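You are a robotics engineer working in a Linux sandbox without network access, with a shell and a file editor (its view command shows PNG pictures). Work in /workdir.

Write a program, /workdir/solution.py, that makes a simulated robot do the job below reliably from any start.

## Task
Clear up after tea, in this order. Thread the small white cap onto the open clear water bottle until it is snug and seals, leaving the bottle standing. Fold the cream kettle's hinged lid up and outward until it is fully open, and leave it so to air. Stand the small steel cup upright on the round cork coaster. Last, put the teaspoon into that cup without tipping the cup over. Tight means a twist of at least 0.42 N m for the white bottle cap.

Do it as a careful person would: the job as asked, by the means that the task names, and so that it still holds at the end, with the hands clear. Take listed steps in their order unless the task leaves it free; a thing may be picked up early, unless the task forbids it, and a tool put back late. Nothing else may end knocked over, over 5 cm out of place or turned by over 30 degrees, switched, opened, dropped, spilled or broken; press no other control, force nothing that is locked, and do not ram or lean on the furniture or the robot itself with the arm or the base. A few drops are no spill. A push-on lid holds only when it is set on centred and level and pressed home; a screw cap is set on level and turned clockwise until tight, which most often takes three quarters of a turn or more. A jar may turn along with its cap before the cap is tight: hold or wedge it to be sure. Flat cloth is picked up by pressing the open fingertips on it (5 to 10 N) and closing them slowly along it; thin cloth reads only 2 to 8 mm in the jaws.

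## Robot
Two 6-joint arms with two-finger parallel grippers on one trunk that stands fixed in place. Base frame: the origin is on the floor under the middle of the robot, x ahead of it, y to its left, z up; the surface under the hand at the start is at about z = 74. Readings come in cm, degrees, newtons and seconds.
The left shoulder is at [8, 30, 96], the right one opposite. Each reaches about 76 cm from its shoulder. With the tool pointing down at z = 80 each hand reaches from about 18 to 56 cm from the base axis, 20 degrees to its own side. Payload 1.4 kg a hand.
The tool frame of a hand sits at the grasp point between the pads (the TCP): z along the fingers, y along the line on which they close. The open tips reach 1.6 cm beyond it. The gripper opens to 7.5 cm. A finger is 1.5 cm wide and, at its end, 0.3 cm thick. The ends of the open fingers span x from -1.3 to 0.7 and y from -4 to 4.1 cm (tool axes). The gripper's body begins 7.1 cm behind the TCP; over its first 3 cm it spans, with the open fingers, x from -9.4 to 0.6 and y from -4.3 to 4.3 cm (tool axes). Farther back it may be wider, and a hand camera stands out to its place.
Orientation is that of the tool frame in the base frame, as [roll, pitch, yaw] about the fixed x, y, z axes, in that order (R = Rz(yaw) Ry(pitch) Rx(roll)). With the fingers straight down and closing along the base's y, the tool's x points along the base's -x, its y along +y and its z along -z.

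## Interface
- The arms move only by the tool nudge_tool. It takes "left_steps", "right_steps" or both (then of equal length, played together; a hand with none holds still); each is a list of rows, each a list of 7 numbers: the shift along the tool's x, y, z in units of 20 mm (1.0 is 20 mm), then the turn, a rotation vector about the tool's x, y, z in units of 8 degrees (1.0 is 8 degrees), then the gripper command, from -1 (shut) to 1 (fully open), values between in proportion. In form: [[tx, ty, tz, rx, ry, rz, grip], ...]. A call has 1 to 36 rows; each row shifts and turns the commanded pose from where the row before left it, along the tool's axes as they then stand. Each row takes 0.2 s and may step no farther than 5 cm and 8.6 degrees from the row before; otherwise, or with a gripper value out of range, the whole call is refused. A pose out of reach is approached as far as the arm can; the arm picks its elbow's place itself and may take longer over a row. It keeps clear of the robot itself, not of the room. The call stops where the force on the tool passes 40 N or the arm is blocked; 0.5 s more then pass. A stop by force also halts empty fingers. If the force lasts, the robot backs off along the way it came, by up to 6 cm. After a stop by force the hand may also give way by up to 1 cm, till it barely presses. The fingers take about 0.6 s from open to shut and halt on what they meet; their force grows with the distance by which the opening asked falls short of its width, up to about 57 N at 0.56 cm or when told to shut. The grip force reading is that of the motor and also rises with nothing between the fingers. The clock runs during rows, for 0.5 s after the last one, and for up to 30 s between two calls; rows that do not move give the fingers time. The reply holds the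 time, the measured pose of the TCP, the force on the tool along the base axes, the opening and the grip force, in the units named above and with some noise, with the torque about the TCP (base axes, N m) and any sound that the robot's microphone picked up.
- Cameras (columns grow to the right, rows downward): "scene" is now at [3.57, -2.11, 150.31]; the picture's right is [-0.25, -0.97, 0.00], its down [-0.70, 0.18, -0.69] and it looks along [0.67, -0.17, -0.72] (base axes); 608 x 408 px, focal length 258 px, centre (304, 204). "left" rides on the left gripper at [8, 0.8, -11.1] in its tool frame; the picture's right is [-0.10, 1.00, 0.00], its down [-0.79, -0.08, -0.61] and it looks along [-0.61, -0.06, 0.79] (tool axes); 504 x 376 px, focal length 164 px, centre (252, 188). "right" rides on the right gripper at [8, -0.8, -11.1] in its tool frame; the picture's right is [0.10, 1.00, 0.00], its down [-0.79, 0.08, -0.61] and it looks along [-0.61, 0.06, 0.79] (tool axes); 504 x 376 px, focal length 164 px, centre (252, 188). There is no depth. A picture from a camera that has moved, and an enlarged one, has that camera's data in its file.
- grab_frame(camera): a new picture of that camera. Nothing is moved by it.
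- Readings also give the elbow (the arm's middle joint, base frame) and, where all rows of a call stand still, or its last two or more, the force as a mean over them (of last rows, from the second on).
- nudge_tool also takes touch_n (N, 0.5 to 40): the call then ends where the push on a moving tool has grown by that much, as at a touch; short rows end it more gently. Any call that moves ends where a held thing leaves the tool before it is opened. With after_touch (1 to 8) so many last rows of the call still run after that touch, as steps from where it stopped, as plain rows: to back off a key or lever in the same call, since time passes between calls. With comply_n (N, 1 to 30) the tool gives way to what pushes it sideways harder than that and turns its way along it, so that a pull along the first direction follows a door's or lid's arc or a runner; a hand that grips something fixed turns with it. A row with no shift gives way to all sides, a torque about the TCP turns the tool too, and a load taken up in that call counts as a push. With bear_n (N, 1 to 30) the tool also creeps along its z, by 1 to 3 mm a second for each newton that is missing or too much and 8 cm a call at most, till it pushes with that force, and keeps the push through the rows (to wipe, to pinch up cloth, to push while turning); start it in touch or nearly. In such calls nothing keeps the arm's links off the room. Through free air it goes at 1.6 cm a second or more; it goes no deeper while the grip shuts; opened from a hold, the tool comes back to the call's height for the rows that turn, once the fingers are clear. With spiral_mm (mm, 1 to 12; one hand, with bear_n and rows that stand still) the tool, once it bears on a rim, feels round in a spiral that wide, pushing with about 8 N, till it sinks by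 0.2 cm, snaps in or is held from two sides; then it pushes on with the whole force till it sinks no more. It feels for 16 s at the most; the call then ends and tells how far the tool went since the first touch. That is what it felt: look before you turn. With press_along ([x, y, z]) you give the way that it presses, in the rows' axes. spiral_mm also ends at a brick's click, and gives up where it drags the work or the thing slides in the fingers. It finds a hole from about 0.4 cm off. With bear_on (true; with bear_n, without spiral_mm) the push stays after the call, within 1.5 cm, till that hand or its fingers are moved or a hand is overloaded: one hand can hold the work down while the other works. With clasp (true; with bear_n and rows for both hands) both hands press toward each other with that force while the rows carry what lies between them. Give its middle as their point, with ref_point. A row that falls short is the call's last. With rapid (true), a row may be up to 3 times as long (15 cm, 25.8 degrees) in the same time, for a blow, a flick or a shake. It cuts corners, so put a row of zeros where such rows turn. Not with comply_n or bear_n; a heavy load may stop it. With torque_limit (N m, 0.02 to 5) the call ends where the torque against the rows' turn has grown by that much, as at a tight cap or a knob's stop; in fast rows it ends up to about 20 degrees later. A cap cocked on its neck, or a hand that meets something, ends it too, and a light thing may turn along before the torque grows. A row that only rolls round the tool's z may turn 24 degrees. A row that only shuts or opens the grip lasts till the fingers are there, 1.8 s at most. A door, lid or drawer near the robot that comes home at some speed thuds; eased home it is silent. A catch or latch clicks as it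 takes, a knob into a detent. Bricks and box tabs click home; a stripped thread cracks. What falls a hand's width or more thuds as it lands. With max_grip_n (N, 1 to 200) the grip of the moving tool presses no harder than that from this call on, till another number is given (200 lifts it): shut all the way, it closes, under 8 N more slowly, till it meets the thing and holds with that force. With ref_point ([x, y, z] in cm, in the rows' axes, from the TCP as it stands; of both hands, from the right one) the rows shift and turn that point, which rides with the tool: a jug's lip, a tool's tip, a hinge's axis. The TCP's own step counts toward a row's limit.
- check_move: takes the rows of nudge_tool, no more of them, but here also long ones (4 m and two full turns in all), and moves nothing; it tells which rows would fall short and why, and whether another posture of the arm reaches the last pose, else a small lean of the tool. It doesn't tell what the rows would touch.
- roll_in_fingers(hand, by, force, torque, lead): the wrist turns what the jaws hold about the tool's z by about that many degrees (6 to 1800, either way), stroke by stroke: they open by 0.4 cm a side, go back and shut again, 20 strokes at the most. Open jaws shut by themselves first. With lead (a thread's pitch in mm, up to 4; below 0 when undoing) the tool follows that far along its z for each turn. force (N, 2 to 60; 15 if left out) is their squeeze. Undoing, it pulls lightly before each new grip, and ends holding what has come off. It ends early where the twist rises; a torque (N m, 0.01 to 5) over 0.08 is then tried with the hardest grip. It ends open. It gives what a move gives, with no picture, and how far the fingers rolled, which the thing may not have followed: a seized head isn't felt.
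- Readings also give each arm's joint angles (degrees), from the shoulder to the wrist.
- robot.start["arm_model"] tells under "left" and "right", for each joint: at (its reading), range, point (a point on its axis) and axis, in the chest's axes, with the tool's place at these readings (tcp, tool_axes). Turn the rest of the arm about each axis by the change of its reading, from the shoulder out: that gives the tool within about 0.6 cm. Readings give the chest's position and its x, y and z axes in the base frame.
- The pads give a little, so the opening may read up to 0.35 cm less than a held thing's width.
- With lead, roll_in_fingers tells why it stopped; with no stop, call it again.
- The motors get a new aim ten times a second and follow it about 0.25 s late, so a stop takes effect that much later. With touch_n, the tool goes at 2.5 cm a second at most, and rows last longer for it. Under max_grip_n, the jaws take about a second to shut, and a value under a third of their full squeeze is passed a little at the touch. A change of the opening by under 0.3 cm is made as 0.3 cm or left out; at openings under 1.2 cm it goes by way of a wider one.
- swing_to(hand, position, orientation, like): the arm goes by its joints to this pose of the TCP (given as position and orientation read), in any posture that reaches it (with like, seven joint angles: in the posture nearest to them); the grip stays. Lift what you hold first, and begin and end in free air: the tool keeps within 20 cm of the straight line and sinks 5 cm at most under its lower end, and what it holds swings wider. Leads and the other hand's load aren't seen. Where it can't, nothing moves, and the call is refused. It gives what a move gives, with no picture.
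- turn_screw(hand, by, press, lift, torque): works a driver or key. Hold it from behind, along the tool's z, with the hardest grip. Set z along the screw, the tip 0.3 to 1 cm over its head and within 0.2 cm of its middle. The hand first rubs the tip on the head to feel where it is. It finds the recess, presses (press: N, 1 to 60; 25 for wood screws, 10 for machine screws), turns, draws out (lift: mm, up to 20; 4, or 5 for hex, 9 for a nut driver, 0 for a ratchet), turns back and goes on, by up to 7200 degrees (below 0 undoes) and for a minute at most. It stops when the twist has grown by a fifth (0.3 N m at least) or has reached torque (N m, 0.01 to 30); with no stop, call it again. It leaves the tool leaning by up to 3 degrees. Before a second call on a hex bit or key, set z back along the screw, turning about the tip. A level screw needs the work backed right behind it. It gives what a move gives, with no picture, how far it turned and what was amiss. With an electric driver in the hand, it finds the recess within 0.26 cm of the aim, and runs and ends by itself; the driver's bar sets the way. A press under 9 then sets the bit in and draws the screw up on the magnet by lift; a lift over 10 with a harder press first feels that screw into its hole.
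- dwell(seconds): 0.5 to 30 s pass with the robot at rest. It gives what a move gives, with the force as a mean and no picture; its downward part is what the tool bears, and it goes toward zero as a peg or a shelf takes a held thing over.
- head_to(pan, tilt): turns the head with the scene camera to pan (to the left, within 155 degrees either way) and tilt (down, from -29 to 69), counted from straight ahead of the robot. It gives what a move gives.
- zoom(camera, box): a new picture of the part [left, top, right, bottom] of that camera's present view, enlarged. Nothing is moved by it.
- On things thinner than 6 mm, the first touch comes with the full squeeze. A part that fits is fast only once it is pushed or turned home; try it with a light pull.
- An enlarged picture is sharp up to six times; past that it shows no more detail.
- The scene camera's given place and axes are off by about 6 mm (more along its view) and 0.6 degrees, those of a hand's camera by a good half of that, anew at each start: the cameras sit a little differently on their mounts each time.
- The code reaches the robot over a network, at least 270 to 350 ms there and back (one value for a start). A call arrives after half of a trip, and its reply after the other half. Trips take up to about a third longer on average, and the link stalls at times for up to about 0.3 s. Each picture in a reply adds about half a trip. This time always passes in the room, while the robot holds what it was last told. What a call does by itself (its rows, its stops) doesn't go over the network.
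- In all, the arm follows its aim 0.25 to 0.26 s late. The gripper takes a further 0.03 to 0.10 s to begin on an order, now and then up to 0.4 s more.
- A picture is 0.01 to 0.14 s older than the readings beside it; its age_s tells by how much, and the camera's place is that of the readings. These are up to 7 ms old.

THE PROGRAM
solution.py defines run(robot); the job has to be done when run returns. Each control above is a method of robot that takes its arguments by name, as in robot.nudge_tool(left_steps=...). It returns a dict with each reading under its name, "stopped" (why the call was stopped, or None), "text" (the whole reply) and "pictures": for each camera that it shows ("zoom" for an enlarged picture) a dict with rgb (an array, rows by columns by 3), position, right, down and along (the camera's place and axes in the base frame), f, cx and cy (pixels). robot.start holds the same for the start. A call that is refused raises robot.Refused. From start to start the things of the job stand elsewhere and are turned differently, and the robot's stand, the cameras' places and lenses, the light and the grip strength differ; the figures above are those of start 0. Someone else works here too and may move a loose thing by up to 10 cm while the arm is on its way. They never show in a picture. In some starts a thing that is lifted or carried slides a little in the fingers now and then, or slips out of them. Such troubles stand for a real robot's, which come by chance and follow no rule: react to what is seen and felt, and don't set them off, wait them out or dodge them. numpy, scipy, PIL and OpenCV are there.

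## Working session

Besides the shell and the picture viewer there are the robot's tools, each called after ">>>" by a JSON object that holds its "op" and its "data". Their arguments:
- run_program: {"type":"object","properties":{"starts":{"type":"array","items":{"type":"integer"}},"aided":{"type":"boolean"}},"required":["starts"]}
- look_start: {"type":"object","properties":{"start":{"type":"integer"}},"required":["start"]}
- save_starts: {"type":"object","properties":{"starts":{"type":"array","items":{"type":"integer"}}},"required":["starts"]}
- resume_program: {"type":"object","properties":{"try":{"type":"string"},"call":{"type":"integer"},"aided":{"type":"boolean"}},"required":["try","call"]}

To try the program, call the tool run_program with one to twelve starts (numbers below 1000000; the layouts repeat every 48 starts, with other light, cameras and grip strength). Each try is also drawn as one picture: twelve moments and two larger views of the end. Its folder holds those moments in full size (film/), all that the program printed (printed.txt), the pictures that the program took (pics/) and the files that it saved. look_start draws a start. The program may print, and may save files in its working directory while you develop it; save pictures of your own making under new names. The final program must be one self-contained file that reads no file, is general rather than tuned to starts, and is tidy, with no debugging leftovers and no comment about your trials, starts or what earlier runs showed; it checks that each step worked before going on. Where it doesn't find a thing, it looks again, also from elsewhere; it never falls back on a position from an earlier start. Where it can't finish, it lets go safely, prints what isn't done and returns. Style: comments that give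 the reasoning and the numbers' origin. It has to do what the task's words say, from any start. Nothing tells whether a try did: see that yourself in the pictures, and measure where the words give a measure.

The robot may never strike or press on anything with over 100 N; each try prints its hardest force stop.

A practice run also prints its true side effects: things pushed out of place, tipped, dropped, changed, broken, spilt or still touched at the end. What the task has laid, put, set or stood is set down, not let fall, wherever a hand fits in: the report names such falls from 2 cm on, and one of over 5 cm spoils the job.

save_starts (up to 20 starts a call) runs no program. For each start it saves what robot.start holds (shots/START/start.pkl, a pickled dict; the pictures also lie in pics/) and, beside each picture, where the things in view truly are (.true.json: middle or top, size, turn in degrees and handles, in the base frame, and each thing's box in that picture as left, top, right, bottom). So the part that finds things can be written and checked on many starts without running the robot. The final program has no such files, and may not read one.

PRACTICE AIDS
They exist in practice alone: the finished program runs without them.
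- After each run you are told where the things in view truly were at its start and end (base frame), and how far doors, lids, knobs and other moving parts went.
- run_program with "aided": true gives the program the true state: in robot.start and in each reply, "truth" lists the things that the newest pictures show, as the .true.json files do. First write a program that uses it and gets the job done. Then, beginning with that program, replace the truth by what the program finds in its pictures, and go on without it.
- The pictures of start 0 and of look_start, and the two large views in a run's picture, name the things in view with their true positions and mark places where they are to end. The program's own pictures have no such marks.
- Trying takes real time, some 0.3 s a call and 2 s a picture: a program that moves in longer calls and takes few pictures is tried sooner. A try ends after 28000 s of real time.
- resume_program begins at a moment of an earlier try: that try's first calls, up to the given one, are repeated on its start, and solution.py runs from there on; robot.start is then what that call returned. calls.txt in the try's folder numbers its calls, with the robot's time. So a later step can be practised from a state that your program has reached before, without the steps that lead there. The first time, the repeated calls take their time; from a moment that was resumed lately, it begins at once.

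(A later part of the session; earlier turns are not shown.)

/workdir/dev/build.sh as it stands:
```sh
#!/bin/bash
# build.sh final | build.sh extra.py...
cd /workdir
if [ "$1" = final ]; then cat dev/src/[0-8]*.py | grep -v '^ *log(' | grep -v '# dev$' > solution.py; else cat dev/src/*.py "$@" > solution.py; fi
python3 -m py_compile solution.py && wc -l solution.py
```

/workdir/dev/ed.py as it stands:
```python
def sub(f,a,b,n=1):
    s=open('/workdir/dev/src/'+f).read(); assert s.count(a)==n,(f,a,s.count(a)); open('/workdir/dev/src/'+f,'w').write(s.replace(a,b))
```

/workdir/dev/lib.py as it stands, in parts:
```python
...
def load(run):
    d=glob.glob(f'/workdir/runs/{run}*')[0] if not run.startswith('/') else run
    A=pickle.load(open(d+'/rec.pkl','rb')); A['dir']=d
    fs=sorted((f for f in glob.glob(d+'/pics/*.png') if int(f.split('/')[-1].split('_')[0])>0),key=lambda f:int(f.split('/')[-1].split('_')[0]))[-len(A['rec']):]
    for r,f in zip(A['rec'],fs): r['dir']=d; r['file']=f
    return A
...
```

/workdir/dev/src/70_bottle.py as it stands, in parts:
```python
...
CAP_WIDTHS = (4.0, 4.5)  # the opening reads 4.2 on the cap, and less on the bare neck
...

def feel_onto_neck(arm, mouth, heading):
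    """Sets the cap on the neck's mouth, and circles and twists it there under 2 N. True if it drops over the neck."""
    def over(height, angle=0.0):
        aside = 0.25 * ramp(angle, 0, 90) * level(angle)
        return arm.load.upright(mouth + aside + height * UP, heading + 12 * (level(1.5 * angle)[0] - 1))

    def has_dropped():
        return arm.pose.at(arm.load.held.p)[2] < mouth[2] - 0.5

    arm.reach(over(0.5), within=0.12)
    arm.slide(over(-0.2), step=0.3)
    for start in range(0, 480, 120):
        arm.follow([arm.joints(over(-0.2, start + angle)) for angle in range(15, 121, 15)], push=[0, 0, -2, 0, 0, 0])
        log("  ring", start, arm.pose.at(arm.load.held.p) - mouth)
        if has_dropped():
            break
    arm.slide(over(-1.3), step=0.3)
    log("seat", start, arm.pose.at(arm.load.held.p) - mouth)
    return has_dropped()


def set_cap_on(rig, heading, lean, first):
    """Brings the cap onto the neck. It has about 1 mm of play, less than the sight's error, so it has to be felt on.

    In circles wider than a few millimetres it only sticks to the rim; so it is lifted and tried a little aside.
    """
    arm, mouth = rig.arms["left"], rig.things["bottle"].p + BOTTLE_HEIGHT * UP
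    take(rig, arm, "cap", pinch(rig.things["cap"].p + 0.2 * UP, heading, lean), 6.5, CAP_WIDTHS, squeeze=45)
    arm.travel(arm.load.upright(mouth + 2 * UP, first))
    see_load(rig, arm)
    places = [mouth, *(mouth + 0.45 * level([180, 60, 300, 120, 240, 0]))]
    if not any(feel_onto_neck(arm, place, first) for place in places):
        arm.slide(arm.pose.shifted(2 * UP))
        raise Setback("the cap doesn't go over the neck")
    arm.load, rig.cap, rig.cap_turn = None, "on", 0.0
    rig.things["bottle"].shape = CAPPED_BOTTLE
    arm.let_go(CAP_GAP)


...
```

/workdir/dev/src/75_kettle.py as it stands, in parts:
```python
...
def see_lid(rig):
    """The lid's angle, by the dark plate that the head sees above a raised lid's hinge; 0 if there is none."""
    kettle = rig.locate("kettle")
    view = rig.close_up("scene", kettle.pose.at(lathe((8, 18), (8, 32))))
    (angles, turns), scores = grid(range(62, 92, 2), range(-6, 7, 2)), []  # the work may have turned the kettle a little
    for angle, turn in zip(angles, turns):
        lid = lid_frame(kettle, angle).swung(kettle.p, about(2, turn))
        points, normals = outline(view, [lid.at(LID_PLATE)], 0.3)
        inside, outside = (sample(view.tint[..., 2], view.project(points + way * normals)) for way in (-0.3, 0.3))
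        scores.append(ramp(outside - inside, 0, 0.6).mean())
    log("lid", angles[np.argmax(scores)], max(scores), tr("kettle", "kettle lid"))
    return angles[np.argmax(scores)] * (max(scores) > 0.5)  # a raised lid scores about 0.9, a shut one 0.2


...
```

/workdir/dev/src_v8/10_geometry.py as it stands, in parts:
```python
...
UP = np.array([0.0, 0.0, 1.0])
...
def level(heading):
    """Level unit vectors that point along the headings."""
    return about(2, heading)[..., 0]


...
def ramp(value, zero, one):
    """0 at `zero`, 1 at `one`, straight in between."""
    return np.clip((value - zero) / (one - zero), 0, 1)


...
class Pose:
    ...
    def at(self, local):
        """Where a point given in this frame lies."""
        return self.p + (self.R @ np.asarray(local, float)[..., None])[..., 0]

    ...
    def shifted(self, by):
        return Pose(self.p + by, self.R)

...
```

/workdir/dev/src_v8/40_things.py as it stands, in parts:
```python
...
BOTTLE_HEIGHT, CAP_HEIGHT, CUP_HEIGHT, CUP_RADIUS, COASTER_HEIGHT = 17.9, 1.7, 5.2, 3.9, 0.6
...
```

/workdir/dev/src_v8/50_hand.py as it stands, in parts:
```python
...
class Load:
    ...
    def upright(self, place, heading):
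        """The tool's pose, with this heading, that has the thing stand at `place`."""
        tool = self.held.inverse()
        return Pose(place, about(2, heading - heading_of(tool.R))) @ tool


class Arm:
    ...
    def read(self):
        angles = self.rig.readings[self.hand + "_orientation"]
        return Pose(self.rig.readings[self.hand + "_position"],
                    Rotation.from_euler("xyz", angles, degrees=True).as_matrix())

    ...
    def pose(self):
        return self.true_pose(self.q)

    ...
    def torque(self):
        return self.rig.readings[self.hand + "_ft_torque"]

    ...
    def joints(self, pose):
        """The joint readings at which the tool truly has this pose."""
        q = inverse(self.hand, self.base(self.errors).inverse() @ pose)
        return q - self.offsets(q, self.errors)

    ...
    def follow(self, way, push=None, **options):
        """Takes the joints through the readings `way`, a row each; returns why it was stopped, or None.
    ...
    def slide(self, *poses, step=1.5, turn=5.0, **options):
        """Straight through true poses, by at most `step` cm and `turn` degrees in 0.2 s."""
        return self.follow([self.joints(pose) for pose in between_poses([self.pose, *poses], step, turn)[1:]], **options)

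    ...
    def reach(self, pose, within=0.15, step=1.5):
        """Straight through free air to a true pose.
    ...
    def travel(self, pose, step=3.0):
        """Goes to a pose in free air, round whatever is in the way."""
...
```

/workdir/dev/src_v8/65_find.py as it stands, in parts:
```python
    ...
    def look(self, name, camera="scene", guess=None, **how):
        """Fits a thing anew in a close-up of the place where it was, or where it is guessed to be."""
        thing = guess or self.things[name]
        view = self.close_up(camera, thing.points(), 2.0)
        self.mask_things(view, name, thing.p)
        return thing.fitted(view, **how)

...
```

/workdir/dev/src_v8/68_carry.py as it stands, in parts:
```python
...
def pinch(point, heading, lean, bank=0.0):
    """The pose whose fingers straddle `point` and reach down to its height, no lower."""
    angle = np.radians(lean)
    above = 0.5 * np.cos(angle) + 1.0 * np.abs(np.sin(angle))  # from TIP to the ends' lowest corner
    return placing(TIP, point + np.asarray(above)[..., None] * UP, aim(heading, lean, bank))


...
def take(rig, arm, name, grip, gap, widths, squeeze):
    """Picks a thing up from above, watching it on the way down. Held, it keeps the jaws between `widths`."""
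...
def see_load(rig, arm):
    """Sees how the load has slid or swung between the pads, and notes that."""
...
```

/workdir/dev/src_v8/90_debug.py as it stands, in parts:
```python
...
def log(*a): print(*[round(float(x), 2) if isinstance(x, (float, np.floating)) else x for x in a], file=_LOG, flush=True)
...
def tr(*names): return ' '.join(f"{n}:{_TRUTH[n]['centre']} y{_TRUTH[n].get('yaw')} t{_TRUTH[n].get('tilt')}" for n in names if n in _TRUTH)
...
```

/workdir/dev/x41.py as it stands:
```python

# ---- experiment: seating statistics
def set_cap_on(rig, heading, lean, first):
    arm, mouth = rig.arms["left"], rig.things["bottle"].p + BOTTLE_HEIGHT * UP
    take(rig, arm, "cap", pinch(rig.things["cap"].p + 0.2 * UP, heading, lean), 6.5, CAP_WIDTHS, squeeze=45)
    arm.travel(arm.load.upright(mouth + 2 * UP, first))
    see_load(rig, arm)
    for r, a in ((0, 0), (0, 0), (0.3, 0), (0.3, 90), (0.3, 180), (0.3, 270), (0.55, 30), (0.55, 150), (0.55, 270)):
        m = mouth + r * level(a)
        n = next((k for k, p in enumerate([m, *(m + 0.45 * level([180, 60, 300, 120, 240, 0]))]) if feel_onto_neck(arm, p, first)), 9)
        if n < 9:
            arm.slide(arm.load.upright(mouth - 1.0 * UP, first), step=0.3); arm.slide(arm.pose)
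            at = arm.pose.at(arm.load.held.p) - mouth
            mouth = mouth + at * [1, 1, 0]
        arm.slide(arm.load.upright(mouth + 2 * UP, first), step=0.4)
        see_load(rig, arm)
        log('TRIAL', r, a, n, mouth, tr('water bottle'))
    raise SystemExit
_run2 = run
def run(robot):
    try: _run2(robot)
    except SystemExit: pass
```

```bash
cd /workdir && grep -v "in hand" runs/036_start7/log.txt | sed -n '/^TRIAL 0 0 2/,/^TRIAL 0.3 0/p' | cut -c1-125; echo ...; grep -B12 "#261 " runs/036_start7/log.txt | cut -c1-125; echo; grep -v "in hand" runs/036_start18/log.txt | sed -n '/^TRIAL 0.3 90/,/^TRIAL 0.3 180/p' | cut -c1-125; echo;  grep -v "in hand" runs/036_start19/log.txt | sed -n '/^TRIAL 0.3 180/,/^TRIAL 0.3 270/p' | cut -c1-125
```

```text
TRIAL 0 0 2 [47.74 19.39 91.9 ] water bottle:[48.0, 19.4, 82.9] y149.0 t0
  #121 196.1 l n=2 [47.43 18.91 94.53] F [8.3, -2.4, 1.9] T [0.0, 0.06, 0.04] g 4.18 40.8  
  #122 197.1 l n=1 [47.   19.04 94.21] F [8.9, -3.5, 2.5] T [0.07, 0.07, -0.08] g 4.18 40.6  
  #123 198.2 l n=1 [47.52 18.84 94.93] F [0.8, 0.2, -0.6] T [-0.03, -0.03, 0.0] g 4.18 40.8  
  #124 199.2 l n=1 [47.33 19.08 94.45] F [2.7, -0.8, 2.4] T [-0.02, 0.05, 0.0] g 4.18 40.4  
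  #125 200.3 l n=1 [47.12 19.01 94.18] F [2.8, -2.4, 1.2] T [-0.07, 0.02, -0.06] g 4.18 40.4  
  #126 201.6 l n=2 [47.25 19.09 93.56] F [5.8, -2.7, 1.3] T [0.01, 0.1, -0.01] g 4.18 41.1  
  #127 204.0 l n=8 [47.06 19.31 92.92] F [6.1, -2.5, 1.6] T [-0.05, 0.0, 0.09] g 4.18 40.5  
  ring 0 [-0.04  0.01 -0.91]
  #128 205.8 l n=5 [46.83 19.25 92.86] F [-4.0, 3.9, -0.1] T [-0.4, -0.11, -1.23] g 4.18 39.9  
seat 0 [-0.34  0.16 -0.96]
  #129 207.1 l n=2 [46.82 19.17 92.89] F [0.3, 2.9, 1.1] T [-0.29, 0.01, -1.26] g 4.18 40.2  
  #130 208.1 l n=1 [46.84 19.12 92.91] F [1.9, 0.5, 0.7] T [0.03, -0.05, -0.21] g 4.18 39.9  
  #131 210.6 l n=8 [46.87 19.1  95.98] F [-5.2, 2.2, -4.0] T [-0.13, -0.01, -0.1] g 4.16 41.0  
TRIAL 0 0 0 [47.41 19.41 91.9 ] water bottle:[47.6, 19.4, 83.0] y153.0 t1
  #133 212.4 l n=2 [47.3  19.04 94.3 ] F [0.4, -0.2, 2.4] T [-0.02, 0.09, 0.04] g 4.16 40.5  
  #134 213.4 l n=1 [47.28 18.98 94.37] F [4.6, -1.1, 1.2] T [-0.01, 0.0, 0.04] g 4.16 40.0  
  #135 214.4 l n=1 [47.   19.18 94.  ] F [-1.6, 0.3, -1.0] T [-0.07, -0.01, -0.06] g 4.16 40.1  
  #136 215.5 l n=1 [47.13 19.1  94.15] F [-1.0, 0.2, -1.7] T [0.04, 0.04, 0.0] g 4.16 40.2  
  #137 216.7 l n=2 [47.16 18.93 93.88] F [5.8, -2.4, 3.3] T [0.0, 0.09, 0.05] g 4.16 40.6  
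  #138 219.2 l n=8 [46.63 19.48 92.92] F [4.7, -2.2, 1.8] T [0.03, 0.02, 0.03] g 4.16 40.3  
  ring 0 [-0.49  0.16 -0.87]
  #139 221.5 l n=5 [46.38 19.42 92.86] F [-3.6, 2.4, 2.0] T [-0.06, 0.08, -0.83] g 4.16 39.9  
seat 0 [-0.82  0.34 -0.92]
  #140 223.0 l n=3 [46.29 19.57 92.89] F [0.1, 2.6, 0.7] T [-0.07, 0.13, -0.91] g 4.16 40.5  
  #141 224.1 l n=1 [46.24 19.63 92.89] F [1.2, -0.7, 0.6] T [0.01, 0.03, -0.17] g 4.16 40.1  
  #142 226.6 l n=8 [46.16 19.73 95.58] F [-0.6, 0.4, -2.0] T [-0.06, -0.03, -0.03] g 4.16 39.8  
TRIAL 0.3 0 0 [46.76 19.95 91.9 ] water bottle:[47.0, 19.7, 83.0] y169.0 t1
...
  ring 360 [ 0.13 -0.16 -0.05]
  #253 407.7 l n=5 [46.09 19.97 93.68] F [3.1, -1.1, 9.6] T [-0.07, 0.25, -0.06] g 4.16 39.4  
seat 360 [ 0.22 -0.23 -0.1 ]
  #254 408.8 l n=1 [45.85 19.3  94.04] F [-5.6, 1.6, -2.8] T [-0.05, -0.01, -0.08] g 4.16 40.4  
  #255 409.8 l n=1 [46.11 19.39 94.13] F [0.7, 0.2, -0.4] T [0.0, 0.03, -0.06] g 4.16 39.9  
  #256 410.8 l n=1 [45.8  19.39 94.24] F [2.0, -0.5, -1.0] T [-0.06, 0.02, 0.0] g 4.16 39.5  
  #257 412.2 l n=3 [46.1  19.47 93.86] F [3.3, -0.8, 1.7] T [0.05, 0.06, -0.01] g 4.16 40.1  
  #258 414.7 l n=8 [46.04 19.72 93.25] F [1.1, -0.3, 0.7] T [0.07, 0.05, 0.1] g 4.16 40.3  
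  ring 0 [ 0.23  0.09 -0.53]
  #259 416.6 l n=5 [45.95 19.71 92.82] F [-3.1, 3.3, -0.1] T [-0.33, -0.08, -1.11] g 4.16 39.8  
seat 0 [ 0.08  0.3  -0.96]
  #260 417.9 l n=2 [46.07 19.85 92.83] F [-6.7, 3.2, -2.6] T [-0.1, -0.26, -0.98] g 4.16 40.2  
  #261 418.9 l n=1 [46.15 19.79 92.84] F [-6.4, 1.3, -2.3] T [-0.03, -0.13, -0.25] g 4.16 40.5  

TRIAL 0.3 90 0 [53.67 11.72 91.9 ] water bottle:[53.9, 11.4, 83.0] y-61.0 t0
  #146 225.0 l n=1 [52.41 11.46 94.19] F [8.5, -5.2, 1.0] T [0.04, 0.1, -0.08] g 4.16 42.7  
  #147 226.1 l n=1 [52.49 11.62 94.44] F [0.1, -0.3, 0.0] T [-0.02, 0.07, -0.05] g 4.16 42.5  
  #148 227.5 l n=3 [52.49 11.36 93.75] F [-0.4, 1.9, 1.2] T [0.02, 0.13, -0.09] g 4.16 43.0  
  #149 229.9 l n=8 [52.53 12.17 92.97] F [5.6, -3.3, -0.3] T [0.05, -0.06, 0.12] g 4.16 43.1  
  ring 0 [-0.    0.24 -0.81]
  #150 232.3 l n=5 [52.14 11.23 92.86] F [-5.3, 5.9, -0.4] T [-0.06, -0.18, -1.01] g 4.16 43.0  
seat 0 [-0.41 -0.36 -0.92]
  #151 233.7 l n=3 [52.3  11.25 92.9 ] F [-4.2, 2.9, -1.3] T [-0.05, -0.28, -0.98] g 4.16 43.4  
  #152 234.7 l n=1 [52.27 11.07 92.92] F [-7.7, 6.7, -2.4] T [-0.18, -0.22, -0.28] g 4.16 43.6  
  #153 237.2 l n=8 [52.13 10.84 95.65] F [-2.8, 3.3, -3.5] T [-0.06, 0.01, -0.05] g 4.16 43.5  
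TRIAL 0.3 180 0 [53.07 11.2  91.9 ] water bottle:[53.3, 11.3, 83.0] y-50.0 t1

TRIAL 0.3 180 0 [49.86  9.42 91.9 ] water bottle:[49.5, 9.0, 83.0] y3.0 t0
  #129 201.0 l n=2 [49.2   8.88 94.32] F [0.5, 0.4, -1.1] T [-0.04, 0.01, -0.04] g 4.18 42.4  
  #130 202.2 l n=2 [49.17  8.73 94.02] F [6.4, -3.2, 1.5] T [0.05, 0.05, -0.03] g 4.18 42.7  
  #131 204.7 l n=8 [48.93  9.47 93.11] F [6.0, -3.9, 1.4] T [0.12, 0.07, 0.05] g 4.18 42.5  
  ring 0 [-0.24  0.39 -0.86]
  #132 207.1 l n=5 [48.27  8.89 93.12] F [-3.8, 3.5, -0.3] T [-0.02, 0.06, -1.17] g 4.18 42.3  
seat 0 [-0.97  0.05 -0.85]
  #133 208.8 l n=4 [48.25  9.03 93.16] F [6.8, -4.8, 3.2] T [0.07, 0.17, -1.02] g 4.18 41.6  
  #134 209.9 l n=1 [48.28  9.01 93.13] F [-7.7, 5.5, -4.3] T [-0.15, 0.04, -0.27] g 4.18 42.4  
  #135 212.3 l n=8 [48.23  8.99 96.37] F [-1.1, 0.3, -1.6] T [-0.06, -0.02, -0.05] g 4.18 42.2  
TRIAL 0.3 270 0 [48.9   9.29 91.9 ] water bottle:[49.1, 9.0, 83.1] y9.0 t3
```

```bash
cd /workdir
python3 - <<'EOF'
exec(open('dev/ed.py').read())
s=open('dev/src/70_bottle.py').read()
a=s.index('def feel_onto_neck('); b=s.index('def set_cap_on(')
new='''def feel_onto_neck(arm, mouth, first, last):
    """Sets the cap on the neck's mouth and circles it there under 2 N. True if it drops over the neck.

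    A twist keeps it from sticking: clockwise only, as the other way a cap that has dropped takes the bottle along.
    """
    def over(height, angle=0.0):
        aside = 0.25 * ramp(angle, 0, 90) * level(angle)
        return arm.load.upright(mouth + aside + height * UP, first - min(first - last, 60) * angle / 480)

    def has_dropped():
        return arm.pose.at(arm.load.held.p)[2] < mouth[2] - 0.5

    arm.reach(over(0.5), within=0.12)
    arm.slide(over(-0.2), step=0.3)
    for end in range(120, 481, 120):
        arm.follow([arm.joints(over(-0.2, angle)) for angle in range(end - 105, end + 1, 15)], push=[0, 0, -2, 0, 0, 0])
        log("  ring", end, arm.pose.at(arm.load.held.p) - mouth)
        if has_dropped():
            break
    arm.slide(over(-1.3, end), step=0.3)
    log("seat", end, arm.pose.at(arm.load.held.p) - mouth)
    if has_dropped():
        return True
    arm.slide(over(1.0, end))
    return False


'''
open('dev/src/70_bottle.py','w').write(s[:a]+new+s[b:])
sub('70_bottle.py','def set_cap_on(rig, heading, lean, first):','def set_cap_on(rig, heading, lean, first, last):')
sub('70_bottle.py','set_cap_on(rig, heading, lean, first)','set_cap_on(rig, heading, lean, first, last)')
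sub('70_bottle.py','''feel_onto_neck(arm, place, first) for place in places):
        arm.slide(arm.pose.shifted(2 * UP))
''','''feel_onto_neck(arm, place, first, last) for place in places):
''')
sub('75_kettle.py','range(-6, 7, 2)), []','range(-14, 15, 2)), []')
sub('75_kettle.py','(max(scores) > 0.5)  # a raised lid scores about 0.9, a shut one 0.2','(max(scores) > 0.55)  # a raised lid scores about 0.9, a shut one 0.3')
EOF
sed -i 's/def set_cap_on(rig, heading, lean, first):/def set_cap_on(rig, heading, lean, first, last):/; s/feel_onto_neck(arm, p, first)/feel_onto_neck(arm, p, first, last)/; s/arm.slide(arm.load.upright(mouth - 1.0 \* UP, first), step=0.3); arm.slide(arm.pose)/arm.slide(arm.pose); h = heading_of(arm.pose.R); arm.slide(arm.load.upright(mouth - 0.9 * UP, h), step=0.3)/; s/mouth = mouth + at \* \[1, 1, 0\]/mouth = mouth + 0.5 * at * [1, 1, 0]; arm.slide(arm.load.upright(mouth - 0.5 * UP, h + 12), step=0.2); arm.slide(arm.load.upright(mouth + 1.5 * UP, h + 15), step=0.3)/' dev/x41.py; cat dev/x41.py; dev/build.sh dev/x41.py
```

```text
# ---- experiment: seating statistics
def set_cap_on(rig, heading, lean, first, last):
    arm, mouth = rig.arms["left"], rig.things["bottle"].p + BOTTLE_HEIGHT * UP
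    take(rig, arm, "cap", pinch(rig.things["cap"].p + 0.2 * UP, heading, lean), 6.5, CAP_WIDTHS, squeeze=45)
    arm.travel(arm.load.upright(mouth + 2 * UP, first))
    see_load(rig, arm)
    for r, a in ((0, 0), (0, 0), (0.3, 0), (0.3, 90), (0.3, 180), (0.3, 270), (0.55, 30), (0.55, 150), (0.55, 270)):
        m = mouth + r * level(a)
        n = next((k for k, p in enumerate([m, *(m + 0.45 * level([180, 60, 300, 120, 240, 0]))]) if feel_onto_neck(arm, p, first, last)), 9)
        if n < 9:
            arm.slide(arm.pose); h = heading_of(arm.pose.R); arm.slide(arm.load.upright(mouth - 0.9 * UP, h), step=0.3)
            at = arm.pose.at(arm.load.held.p) - mouth
            mouth = mouth + 0.5 * at * [1, 1, 0]; arm.slide(arm.load.upright(mouth - 0.5 * UP, h + 12), step=0.2); arm.slide(arm.load.upright(mouth + 1.5 * UP, h + 15), step=0.3)
        arm.slide(arm.load.upright(mouth + 2 * UP, first), step=0.4)
        see_load(rig, arm)
        log('TRIAL', r, a, n, mouth, tr('water bottle'))
    raise SystemExit
_run2 = run
def run(robot):
    try: _run2(robot)
    except SystemExit: pass
1825 solution.py
```

>>> {"op": "run_program", "data": {"starts": [18,19,7], "aided": true}}

```text
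start 18: the program ran to its end; ended at 1224 s after 658 calls; force stops 0; side effects: water bottle is still touched; water bottle/cap is still touched; picture: runs/037_start18/film.png
truly, at the start (base frame, cm): water bottle middle [54.4, 11.1, 82.9], turned -65.0 degrees; kettle lid middle [72.6, -9.9, 93.9], turned to -0.0 degrees (shut 0.0, open 82.0); steel cup middle [57.0, -30.0, 76.6], turned -120.0 degrees; coaster middle [54.2, -13.9, 74.3], turned 81.0 degrees; teaspoon middle [37.7, -5.7, 74.7], turned 166.0 degrees; white bottle cap middle [62.3, 16.0, 74.8], turned -180.0 degrees; battery middle [60.5, -56.0, 74.5], turned 90.0 degrees; wipe pack lid middle [74.5, 36.5, 79.0], turned to -0.0 degrees (shut 0.0, open 150.0); wet wipe pack middle [74.5, 36.5, 76.6], turned 112.0 degrees; battery middle [63.0, -56.0, 74.5], turned -100.0 degrees; kettle middle [75.4, -10.0, 83.8], turned 0.0 degrees; kettle switch middle [77.8, -19.7, 76.2], turned to -0.0 degrees (shut 0.0, open 14.0); used battery box middle [58.0, -65.5, 76.2], turned -180.0 degrees; drying cloth middle [77.9, -42.2, 74.1], its own corners [[88.5, -26.3, 74.2], [62.9, -31.3, 74.5], [67.7, -57.2, 74.1], [93.2, -52.1, 74.3]], 100% lying open
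truly, at the end (base frame, cm): water bottle middle [54.0, 11.3, 83.0], turned -52.0 degrees; kettle lid middle [72.6, -9.9, 93.9], turned to -0.0 degrees (shut 0.0, open 82.0); steel cup middle [57.0, -30.0, 76.6], turned -120.0 degrees; coaster middle [54.2, -13.9, 74.3], turned 81.0 degrees; teaspoon middle [37.7, -5.7, 74.7], turned 166.0 degrees; white bottle cap middle [54.9, 11.9, 94.6], turned -74.0 degrees; kettle middle [75.4, -10.0, 83.8], turned 0.0 degrees; wipe pack lid middle [74.5, 36.5, 79.0], turned to -0.0 degrees (shut 0.0, open 150.0); wet wipe pack middle [74.5, 36.5, 76.6], turned 112.0 degrees; steel flask middle [92.0, 17.9, 84.6], turned 60.0 degrees
truly, parts that move: kettle lid turns from 0 (shut) to 82 (open) degrees: -0 at the start, -0 to -0 on the way, -0 at the end; wipe pack lid turns from 0 (shut) to 150 (open) degrees: -0 at the start, -0 to -0 on the way, -0 at the end; kettle switch turns from 0 (shut) to 14 (open) degrees: -0 at the start, -0 to -0 on the way, -0 at the end
Setback: the left hand was held up on its way.

start 19: the program ran to its end; ended at 505 s after 283 calls; force stops 0; side effects: water bottle is still touched; water bottle/cap is still touched; picture: runs/037_start19/film.png
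truly, at the start (base frame, cm): water bottle middle [50.1, 8.7, 82.9], turned -3.0 degrees; kettle lid middle [69.9, -9.9, 93.9], turned to -0.0 degrees (shut 0.0, open 82.0); steel cup middle [50.6, -29.4, 76.6], turned 163.0 degrees; coaster middle [54.4, -10.0, 74.3], turned 105.0 degrees; teaspoon middle [39.5, -9.9, 74.7], turned -146.0 degrees; white bottle cap middle [59.6, 16.0, 74.8], turned -180.0 degrees; battery middle [60.5, -56.0, 74.5], turned 90.0 degrees; wipe pack lid middle [74.5, 36.5, 79.0], turned to -0.0 degrees (shut 0.0, open 150.0); wet wipe pack middle [74.5, 36.5, 76.6], turned 112.0 degrees; battery middle [63.0, -56.0, 74.5], turned -100.0 degrees; kettle middle [72.7, -10.0, 83.8], turned 0.0 degrees; kettle switch middle [75.1, -19.7, 76.2], turned to -0.0 degrees (shut 0.0, open 14.0); used battery box middle [58.0, -65.5, 76.2], turned -180.0 degrees; drying cloth middle [77.9, -42.2, 74.1], its own corners [[88.5, -26.3, 74.2], [62.9, -31.3, 74.5], [67.7, -57.2, 74.1], [93.2, -52.1, 74.3]], 100% lying open
truly, at the end (base frame, cm): water bottle middle [49.2, 9.3, 83.0], turned 4.0 degrees; kettle lid middle [69.9, -9.9, 93.9], turned to -0.0 degrees (shut 0.0, open 82.0); coaster middle [54.4, -10.0, 74.3], turned 105.0 degrees; teaspoon middle [39.5, -9.9, 74.7], turned -146.0 degrees; white bottle cap middle [49.4, 9.2, 94.7], turned -152.0 degrees; kettle middle [72.7, -10.0, 83.8], turned 0.0 degrees; wipe pack lid middle [74.5, 36.5, 79.0], turned to -0.0 degrees (shut 0.0, open 150.0); wet wipe pack middle [74.5, 36.5, 76.6], turned 112.0 degrees; steel flask middle [92.0, 17.9, 84.6], turned 60.0 degrees
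truly, parts that move: kettle lid turns from 0 (shut) to 82 (open) degrees: -0 at the start, -0 to -0 on the way, -0 at the end; wipe pack lid turns from 0 (shut) to 150 (open) degrees: -0 at the start, -0 to -0 on the way, -0 at the end; kettle switch turns from 0 (shut) to 14 (open) degrees: -0 at the start, -0 to -0 on the way, -0 at the end

start 7: the program ran to its end; ended at 956 s after 568 calls; force stops 0; side effects: water bottle is still touched; water bottle/cap is still touched; picture: runs/037_start7/film.png
truly, at the start (base frame, cm): water bottle middle [47.9, 19.0, 82.9], turned 147.0 degrees; kettle lid middle [69.5, -4.9, 93.9], turned to -0.0 degrees (shut 0.0, open 82.0); steel cup middle [57.3, -26.0, 76.6], turned 154.0 degrees; coaster middle [54.8, -2.4, 74.3], turned 3.0 degrees; teaspoon middle [30.5, -10.5, 74.7], turned -151.0 degrees; white bottle cap middle [59.2, 21.0, 74.8], turned -180.0 degrees; battery middle [60.5, -51.0, 74.5], turned 90.0 degrees; used battery box middle [58.0, -60.5, 76.2], turned -180.0 degrees; wipe pack lid middle [74.5, 41.5, 79.0], turned to -0.0 degrees (shut 0.0, open 150.0); wet wipe pack middle [74.5, 41.5, 76.6], turned 112.0 degrees; kettle switch middle [74.7, -14.7, 76.2], turned to -0.0 degrees (shut 0.0, open 14.0); kettle middle [72.3, -5.0, 83.8], turned 0.0 degrees; drying cloth middle [77.9, -37.2, 74.1], its own corners [[88.5, -21.3, 74.2], [62.9, -26.3, 74.5], [67.7, -52.2, 74.1], [93.2, -47.1, 74.3]], 100% lying open
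truly, at the end (base frame, cm): water bottle middle [46.0, 20.3, 83.0], turned 144.0 degrees; kettle lid middle [69.5, -4.9, 93.9], turned to -0.0 degrees (shut 0.0, open 82.0); steel cup middle [57.3, -26.0, 76.6], turned 154.0 degrees; coaster middle [54.8, -2.4, 74.3], turned 3.0 degrees; teaspoon middle [30.5, -10.5, 74.7], turned -151.0 degrees; white bottle cap middle [46.0, 20.0, 94.6], turned -135.0 degrees; kettle middle [72.3, -5.0, 83.8], turned 0.0 degrees; wipe pack lid middle [74.5, 41.5, 79.0], turned to -0.0 degrees (shut 0.0, open 150.0); wet wipe pack middle [74.5, 41.5, 76.6], turned 112.0 degrees
truly, parts that move: kettle lid turns from 0 (shut) to 82 (open) degrees: -0 at the start, -0 to -0 on the way, -0 at the end; wipe pack lid turns from 0 (shut) to 150 (open) degrees: -0 at the start, -0 to -0 on the way, -0 at the end; kettle switch turns from 0 (shut) to 14 (open) degrees: -0 at the start, -0 to -0 on the way, -0 at the end
Setback: the left hand was held up on its way.
```

```bash
cd /workdir && for d in runs/037_*; do echo "== $d"; grep "^TRIAL\|^SETBACK\|^seat" $d/log.txt | tr -s ' ' | sed 's/water bottle://' | cut -c1-110 | awk '/^seat/{printf "%s ", $2; next}{print}'; done
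```

```text
== runs/037_start18
480 120 TRIAL 0 0 1 [54.32 12.06 91.9 ] [54.4, 11.2, 83.0] y-65.0 t0
480 240 TRIAL 0 0 1 [54.12 12.09 91.9 ] [54.0, 11.2, 83.0] y-64.0 t1
480 480 120 TRIAL 0.3 0 2 [54.44 12.14 91.9 ] [54.8, 11.3, 83.0] y-66.0 t1
SETBACK the left hand was held up on its way
480 480 480 480 240 TRIAL 0 0 4 [54.48 12.48 91.9 ] [54.3, 11.2, 83.0] y-65.0 t0
480 480 480 480 480 480 480 TRIAL 0 0 9 [54.48 12.48 91.9 ] [54.4, 11.4, 83.0] y-65.0 t0
480 480 480 480 480 480 480 TRIAL 0.3 0 9 [54.48 12.48 91.9 ] [54.4, 11.4, 83.0] y-65.0 t0
480 480 480 TRIAL 0.3 90 2 [54.46 12.64 91.9 ] [54.1, 11.0, 83.0] y-57.0 t1
480 TRIAL 0.3 180 0 [54.31 12.68 91.9 ] [53.8, 11.2, 83.0] y-49.0 t1
480 480 480 480 480 480 480 TRIAL 0.3 270 9 [54.31 12.68 91.9 ] [54.0, 11.4, 83.0] y-51.0 t1
480 480 480 480 480 480 480 TRIAL 0.55 30 9 [54.31 12.68 91.9 ] [54.1, 11.4, 83.0] y-51.0 t1
240 TRIAL 0.55 150 0 [54.08 12.81 91.9 ] [54.0, 11.3, 83.0] y-52.0 t2
480 480 480 480 480 480 480 TRIAL 0.55 270 9 [54.08 12.81 91.9 ] [54.0, 11.3, 83.0] y-52.0 t1
== runs/037_start19
480 TRIAL 0 0 0 [50.28 9.05 91.9 ] [50.2, 8.8, 83.0] y-3.0 t0
480 TRIAL 0 0 0 [50.22 9.09 91.9 ] [49.8, 9.1, 83.0] y2.0 t1
480 480 TRIAL 0.3 0 1 [50.05 9.21 91.9 ] [49.4, 9.2, 83.0] y4.0 t1
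480 TRIAL 0.3 90 0 [49.85 9.34 91.9 ] [49.4, 9.2, 83.0] y3.0 t1
480 480 120 TRIAL 0.3 180 2 [49.79 9.43 91.9 ] [49.6, 9.2, 83.0] y3.0 t1
480 480 TRIAL 0.3 270 1 [49.78 9.49 91.9 ] [49.3, 9.3, 83.0] y4.0 t1
480 480 TRIAL 0.55 30 1 [49.62 9.54 91.9 ] [49.3, 9.4, 83.0] y3.0 t1
120 TRIAL 0.55 150 0 [49.57 9.59 91.9 ] [49.1, 9.3, 83.0] y4.0 t2
480 480 480 480 480 TRIAL 0.55 270 4 [49.52 9.66 91.9 ] [49.2, 9.3, 83.0] y4.0 t1
== runs/037_start7
120 TRIAL 0 0 0 [47.55 18.96 91.9 ] [47.9, 19.1, 83.0] y146.0 t0
120 TRIAL 0 0 0 [47.56 18.97 91.9 ] [47.5, 19.7, 83.0] y144.0 t2
480 480 TRIAL 0.3 0 1 [47.26 19.12 91.9 ] [47.4, 19.7, 83.0] y143.0 t2
240 TRIAL 0.3 90 0 [47.11 19.21 91.9 ] [47.3, 19.8, 83.1] y144.0 t2
120 TRIAL 0.3 180 0 [46.96 19.23 91.9 ] [47.4, 19.8, 83.1] y143.0 t3
480 480 240 TRIAL 0.3 270 2 [46.88 19.37 91.9 ] [47.2, 19.9, 83.1] y143.0 t3
240 TRIAL 0.55 30 0 [46.94 19.44 91.9 ] [47.0, 19.6, 83.1] y142.0 t3
480 480 480 480 480 480 480 TRIAL 0.55 150 9 [46.94 19.44 91.9 ] [47.1, 19.6, 83.0] y142.0 t2
480 480 480 480 480 SETBACK the left hand was held up on its way
120 TRIAL 0 0 0 [46.88 19.32 91.9 ] [46.7, 20.0, 83.0] y143.0 t2
480 TRIAL 0 0 0 [46.66 19.51 91.9 ] [46.5, 20.1, 83.0] y144.0 t1
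480 TRIAL 0.3 0 0 [46.39 19.62 91.9 ] [46.3, 20.1, 83.0] y144.0 t1
120 TRIAL 0.3 90 0 [46.23 19.78 91.9 ] [46.1, 20.3, 83.0] y145.0 t1
480 TRIAL 0.3 180 0 [46.04 19.89 91.9 ] [46.0, 20.2, 83.0] y144.0 t1
480 480 240 TRIAL 0.3 270 2 [46.09 19.95 91.9 ] [46.0, 20.3, 83.0] y145.0 t2
480 240 TRIAL 0.55 30 1 [45.97 19.98 91.9 ] [45.9, 20.3, 83.0] y144.0 t2
480 TRIAL 0.55 150 0 [45.83 19.98 91.9 ] [45.9, 20.3, 83.0] y144.0 t1
480 480 120 TRIAL 0.55 270 2 [45.83 20.02 91.9 ] [46.0, 20.3, 83.0] y144.0 t2
```

```bash
cd /workdir; grep -B22 -m1 "^SETBACK" runs/037_start7/log.txt | cut -c1-150; echo; grep -B22 -m1 "^SETBACK" runs/037_start18/log.txt | cut -c1-150; echo; grep "^in hand" runs/037_start18/log.txt | sed 's/.*white bottle cap://' | tr '\n' '|'; echo; grep "^in hand" runs/036_start18/log.txt | sed 's/.*white bottle cap://' | tr '\n' '|'
```

```text
seat 480 [ 0.05  0.3  -0.32]
  #329 557.2 l n=1 [47.44 18.61 94.29] F [-8.3, 3.1, -2.3] T [0.07, 0.02, 0.04] g 4.16 39.1  
  #330 560.4 l n=12 [47.73 18.92 94.13] F [2.8, 0.1, 1.3] T [-0.05, 0.01, -0.07] g 4.16 39.2  
  #331 561.5 l n=1 [47.62 18.97 94.15] F [2.3, -0.4, 1.0] T [-0.02, -0.02, 0.01] g 4.16 39.9  
  #332 562.5 l n=1 [47.44 19.05 94.12] F [7.6, -0.8, 2.4] T [-0.05, -0.02, -0.05] g 4.16 39.2  
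  #333 563.5 l n=1 [47.2  19.16 94.09] F [7.9, -0.8, 1.2] T [-0.09, -0.12, -0.01] g 4.16 39.2  
  #334 564.6 l n=1 [47.1  19.2  94.02] F [-0.2, 1.9, 0.6] T [-0.1, -0.17, 0.07] g 4.16 39.6  
  #335 565.7 l n=1 [47.01 19.31 94.01] F [-2.2, 1.6, -2.2] T [-0.07, -0.14, -0.01] g 4.16 39.7  
  #336 567.4 l n=4 [46.95 19.32 94.03] F [0.8, 1.2, 1.5] T [-0.01, -0.12, 0.03] g 4.16 39.2  
  #337 569.9 l n=8 [46.9  19.14 93.95] F [1.7, 0.9, 3.0] T [-0.07, -0.06, 0.08] g 4.16 39.3  
  ring 120 [ 0.34 -0.23  0.59]
  #338 572.3 l n=8 [46.78 18.84 93.94] F [-1.1, 1.3, 3.9] T [-0.03, -0.01, 0.05] g 4.16 39.6  
  ring 240 [ 0.18 -0.56  0.58]
  #339 574.8 l n=8 [46.79 18.77 93.92] F [2.0, -1.4, 4.8] T [0.01, 0.02, 0.09] g 4.16 39.3  
  ring 360 [ 0.14 -0.66  0.56]
  #340 577.2 l n=8 [46.57 18.48 94.02] F [10.0, -2.9, 5.1] T [0.0, 0.02, 0.08] g 4.16 39.7  
  ring 480 [-0.1  -0.99  0.66]
  #341 579.6 l n=8 [46.62 18.62 93.92] F [5.9, -2.5, 10.7] T [-0.06, 0.2, 0.0] g 4.16 39.4  
seat 480 [-0.02 -0.86  0.56]
  #342 580.7 l n=1 [44.25 19.56 93.81] F [-6.7, 1.5, -2.2] T [-0.11, -0.06, -0.04] g 4.16 39.8  
  #343 584.1 l n=13 [43.76 18.73 93.64] F [-0.8, 0.0, 0.6] T [-0.13, -0.06, -0.04] g 4.16 39.2  
  #345 586.5 l n=0 [43.75 18.65 93.71] F [1.0, -0.7, 1.2] T [-0.01, 0.01, -0.01] g 4.16 39.7 {'hand': 'left', 'position': [44.32, 18.31, 93.88], 'orie
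SETBACK the left hand was held up on its way

seat 480 [ 0.5  -0.27  0.23]
  #153 253.4 l n=1 [52.97 12.62 93.65] F [1.3, -1.1, -3.5] T [-0.1, -0.07, 0.01] g 4.16 43.9  
  #154 256.8 l n=13 [53.24 11.89 93.18] F [-6.6, 3.8, -1.8] T [-0.08, 0.07, -0.08] g 4.16 44.4  
  #155 257.9 l n=1 [53.45 12.02 93.26] F [-11.5, 4.9, -3.5] T [-0.08, -0.03, 0.01] g 4.16 43.9  
  #156 258.9 l n=1 [53.68 12.07 93.42] F [-2.1, -2.2, -0.3] T [0.07, 0.14, 0.01] g 4.16 44.1  
  #157 259.9 l n=1 [53.81 12.08 93.53] F [5.1, -8.7, 1.2] T [0.0, 0.15, 0.01] g 4.16 44.0  
  #158 260.9 l n=1 [53.91 12.1  93.52] F [-1.0, -4.1, 0.6] T [0.05, 0.14, 0.03] g 4.16 44.3  
  #159 261.9 l n=1 [54.01 12.11 93.6 ] F [-1.1, -2.8, -0.4] T [0.04, 0.17, -0.03] g 4.16 44.0  
  #160 263.2 l n=2 [54.14 12.04 93.26] F [-1.9, -2.5, 3.0] T [0.03, 0.22, 0.01] g 4.16 44.5  
  #161 265.6 l n=8 [53.95 12.32 92.68] F [0.5, -4.5, 2.1] T [0.02, 0.14, 0.03] g 4.16 44.2  
  ring 120 [-0.15 -0.04 -0.56]
  #162 267.1 l n=3 [54.24 12.21 92.58] F [-1.7, -3.6, 6.7] T [-0.02, 0.36, -0.07] g 4.16 44.0  
seat 120 [ 0.17 -0.14 -0.65]
  #163 268.1 l n=1 [54.29 12.18 92.63] F [-5.6, -1.1, 3.6] T [0.07, 0.25, -0.03] g 4.16 43.9  
  #164 269.5 l n=3 [54.18 12.08 92.72] F [-0.2, 0.0, 0.1] T [-0.01, 0.08, -0.07] g 4.16 44.3  
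  #165 270.9 l n=3 [54.28 11.93 92.66] F [-8.3, 3.7, -2.0] T [-0.08, 0.03, -0.04] g 4.16 43.7  
  #166 273.4 l n=8 [55.42 11.95 95.6 ] F [-7.1, 5.2, -2.5] T [-0.06, 0.01, -0.07] g 4.16 44.0  
  #167 275.0 l n=4 [55.49 12.05 96.23] F [-0.1, -0.2, 1.0] T [0.04, -0.03, 0.07] g 4.16 44.2  
in hand cap 4.16 [np.float64(0.97), np.float64(0.64)] 0.62 [ 0.16 -0.   -0.18  0.   -0.    0.  ] [55.88 12.18 94.93] white bottle cap:[56.6, 11.8, 95.
TRIAL 0.3 0 2 [54.44 12.14 91.9 ] water bottle:[54.8, 11.3, 83.0] y-66.0 t1
  #169 276.7 l n=2 [55.86 12.71 94.72] F [-7.4, 3.3, -0.9] T [-0.07, -0.04, 0.03] g 4.16 44.4  
  #171 279.1 l n=0 [55.85 12.63 94.74] F [1.0, -0.3, 0.1] T [-0.02, 0.03, 0.0] g 4.16 43.5 {'hand': 'left', 'position': [55.84, 11.21, 96.03], 'orient
SETBACK the left hand was held up on its way

[61.7, 16.0, 77.4] y179.0 t1|[54.7, 11.3, 94.2] y-71.0 t1|[54.5, 11.5, 94.6] y-71.0 t1|[54.6, 11.6, 94.8] y-71.0 t2|[56.6, 11.8, 95.7] y-70.0 t5|[62.0, 15.2, 77.6] y179.0 t1|[60.8, 15.1, 76.9] y179.0 t2|[55.2, 10.7, 94.8] y-71.0 t1|[55.0, 11.5, 94.8] y-72.0 t2|[55.2, 11.4, 94.9] y-72.0 t1|[55.2, 11.5, 94.9] y-72.0 t1|[55.1, 11.6, 94.8] y-72.0 t2|[55.0, 11.7, 95.1] y-73.0 t1|[55.2, 11.7, 94.8] y-73.0 t1|[55.1, 11.8, 94.7] y-73.0 t2|[54.7, 12.0, 94.8] y-74.0 t1|[54.9, 11.9, 94.6] y-74.0 t1|
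[61.9, 16.0, 77.3] y180.0 t0|[54.5, 11.4, 94.3] y-71.0 t0|[54.3, 11.4, 94.5] y-71.0 t0|[54.1, 11.5, 94.7] y-71.0 t1|[54.0, 11.4, 94.5] y-71.0 t1|[53.7, 11.3, 94.5] y-72.0 t1|[53.1, 10.7, 94.5] y-73.0 t1|[53.3, 11.0, 94.5] y-72.0 t1|[52.8, 10.9, 94.3] y-73.0 t2|[52.2, 10.9, 94.3] y-82.0 t4|[52.5, 10.9, 93.9] y-82.0 t4|
```

```bash
cd /workdir && python3 - <<'EOF'
exec(open('dev/ed.py').read())
s=open('dev/src/70_bottle.py').read()
a=s.index('def feel_onto_neck('); b=s.index('def set_cap_on(')
new='''def feel_onto_neck(arm, mouth, heading):
    """Sets the cap on the neck's mouth and circles it there under 2 N. True if it drops over the neck.

    Twisting to and fro keeps it from sticking; more than 12 degrees would take the bottle along once it has dropped.
    """
    def over(height, angle=0.0):
        aside = 0.25 * ramp(angle, 0, 90) * level(angle)
        return arm.load.upright(mouth + aside + height * UP, heading + 6 * (level(3 * angle)[0] - 1))

    def has_dropped():
        return arm.pose.at(arm.load.held.p)[2] < mouth[2] - 0.5

    arm.reach(over(0.5), within=0.12)
    arm.slide(over(-0.2), step=0.3)
    for start in range(0, 480, 120):
        arm.follow([arm.joints(over(-0.2, start + angle)) for angle in range(15, 121, 15)], push=[0, 0, -2, 0, 0, 0])
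        log("  ring", start, arm.pose.at(arm.load.held.p) - mouth)
        if has_dropped():
            break
    arm.slide(over(-1.3), step=0.3)
    log("seat", start, arm.pose.at(arm.load.held.p) - mouth)
    if has_dropped():
        return True
    arm.slide(over(1.3), step=0.6)
    return False


'''
open('dev/src/70_bottle.py','w').write(s[:a]+new+s[b:])
sub('70_bottle.py','def set_cap_on(rig, heading, lean, first, last):','def set_cap_on(rig, heading, lean, first):')
sub('70_bottle.py','set_cap_on(rig, heading, lean, first, last)','set_cap_on(rig, heading, lean, first)')
sub('70_bottle.py','feel_onto_neck(arm, place, first, last)','feel_onto_neck(arm, place, first)')
EOF
cat > dev/x41.py <<'EOF'

# ---- experiment: seating statistics
def set_cap_on(rig, heading, lean, first):
    arm, mouth = rig.arms["left"], rig.things["bottle"].p + BOTTLE_HEIGHT * UP
    take(rig, arm, "cap", pinch(rig.things["cap"].p + 0.2 * UP, heading, lean), 6.5, CAP_WIDTHS, squeeze=45)
    arm.travel(arm.load.upright(mouth + 2 * UP, first))
    see_load(rig, arm)
    for r, a in ((0, 0), (0, 0), (0.3, 0), (0.3, 270), (0.3, 180), (0.3, 90)):
        m = mouth + r * level(a)
        n = next((k for k, p in enumerate([m, *(m + 0.45 * level([180, 60, 300, 120, 240, 0]))]) if feel_onto_neck(arm, p, first)), 9)
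        T = arm.torque[2]
        if n < 9:
            arm.slide(arm.pose)
            at = arm.pose.at(arm.load.held.p) - mouth
            arm.slide(arm.pose.shifted(2.2 * UP), step=0.3)
        arm.slide(arm.load.upright(mouth + 2 * UP, first), step=0.4)
        see_load(rig, arm)
        now = rig.look("bottle", ways=np.diag([0.5, 0.5, 0, 1.0, 1.0, 0]))
        log('TRIAL', r, a, n, 'T', T, at if n < 9 else '', now.pose.at([0, 0, BOTTLE_HEIGHT]) - mouth, now.fit, tr('water bottle'))
    raise SystemExit
_run2 = run
def run(robot):
    try: _run2(robot)
    except SystemExit: pass
EOF
dev/build.sh dev/x41.py
```

```text
1827 solution.py
```

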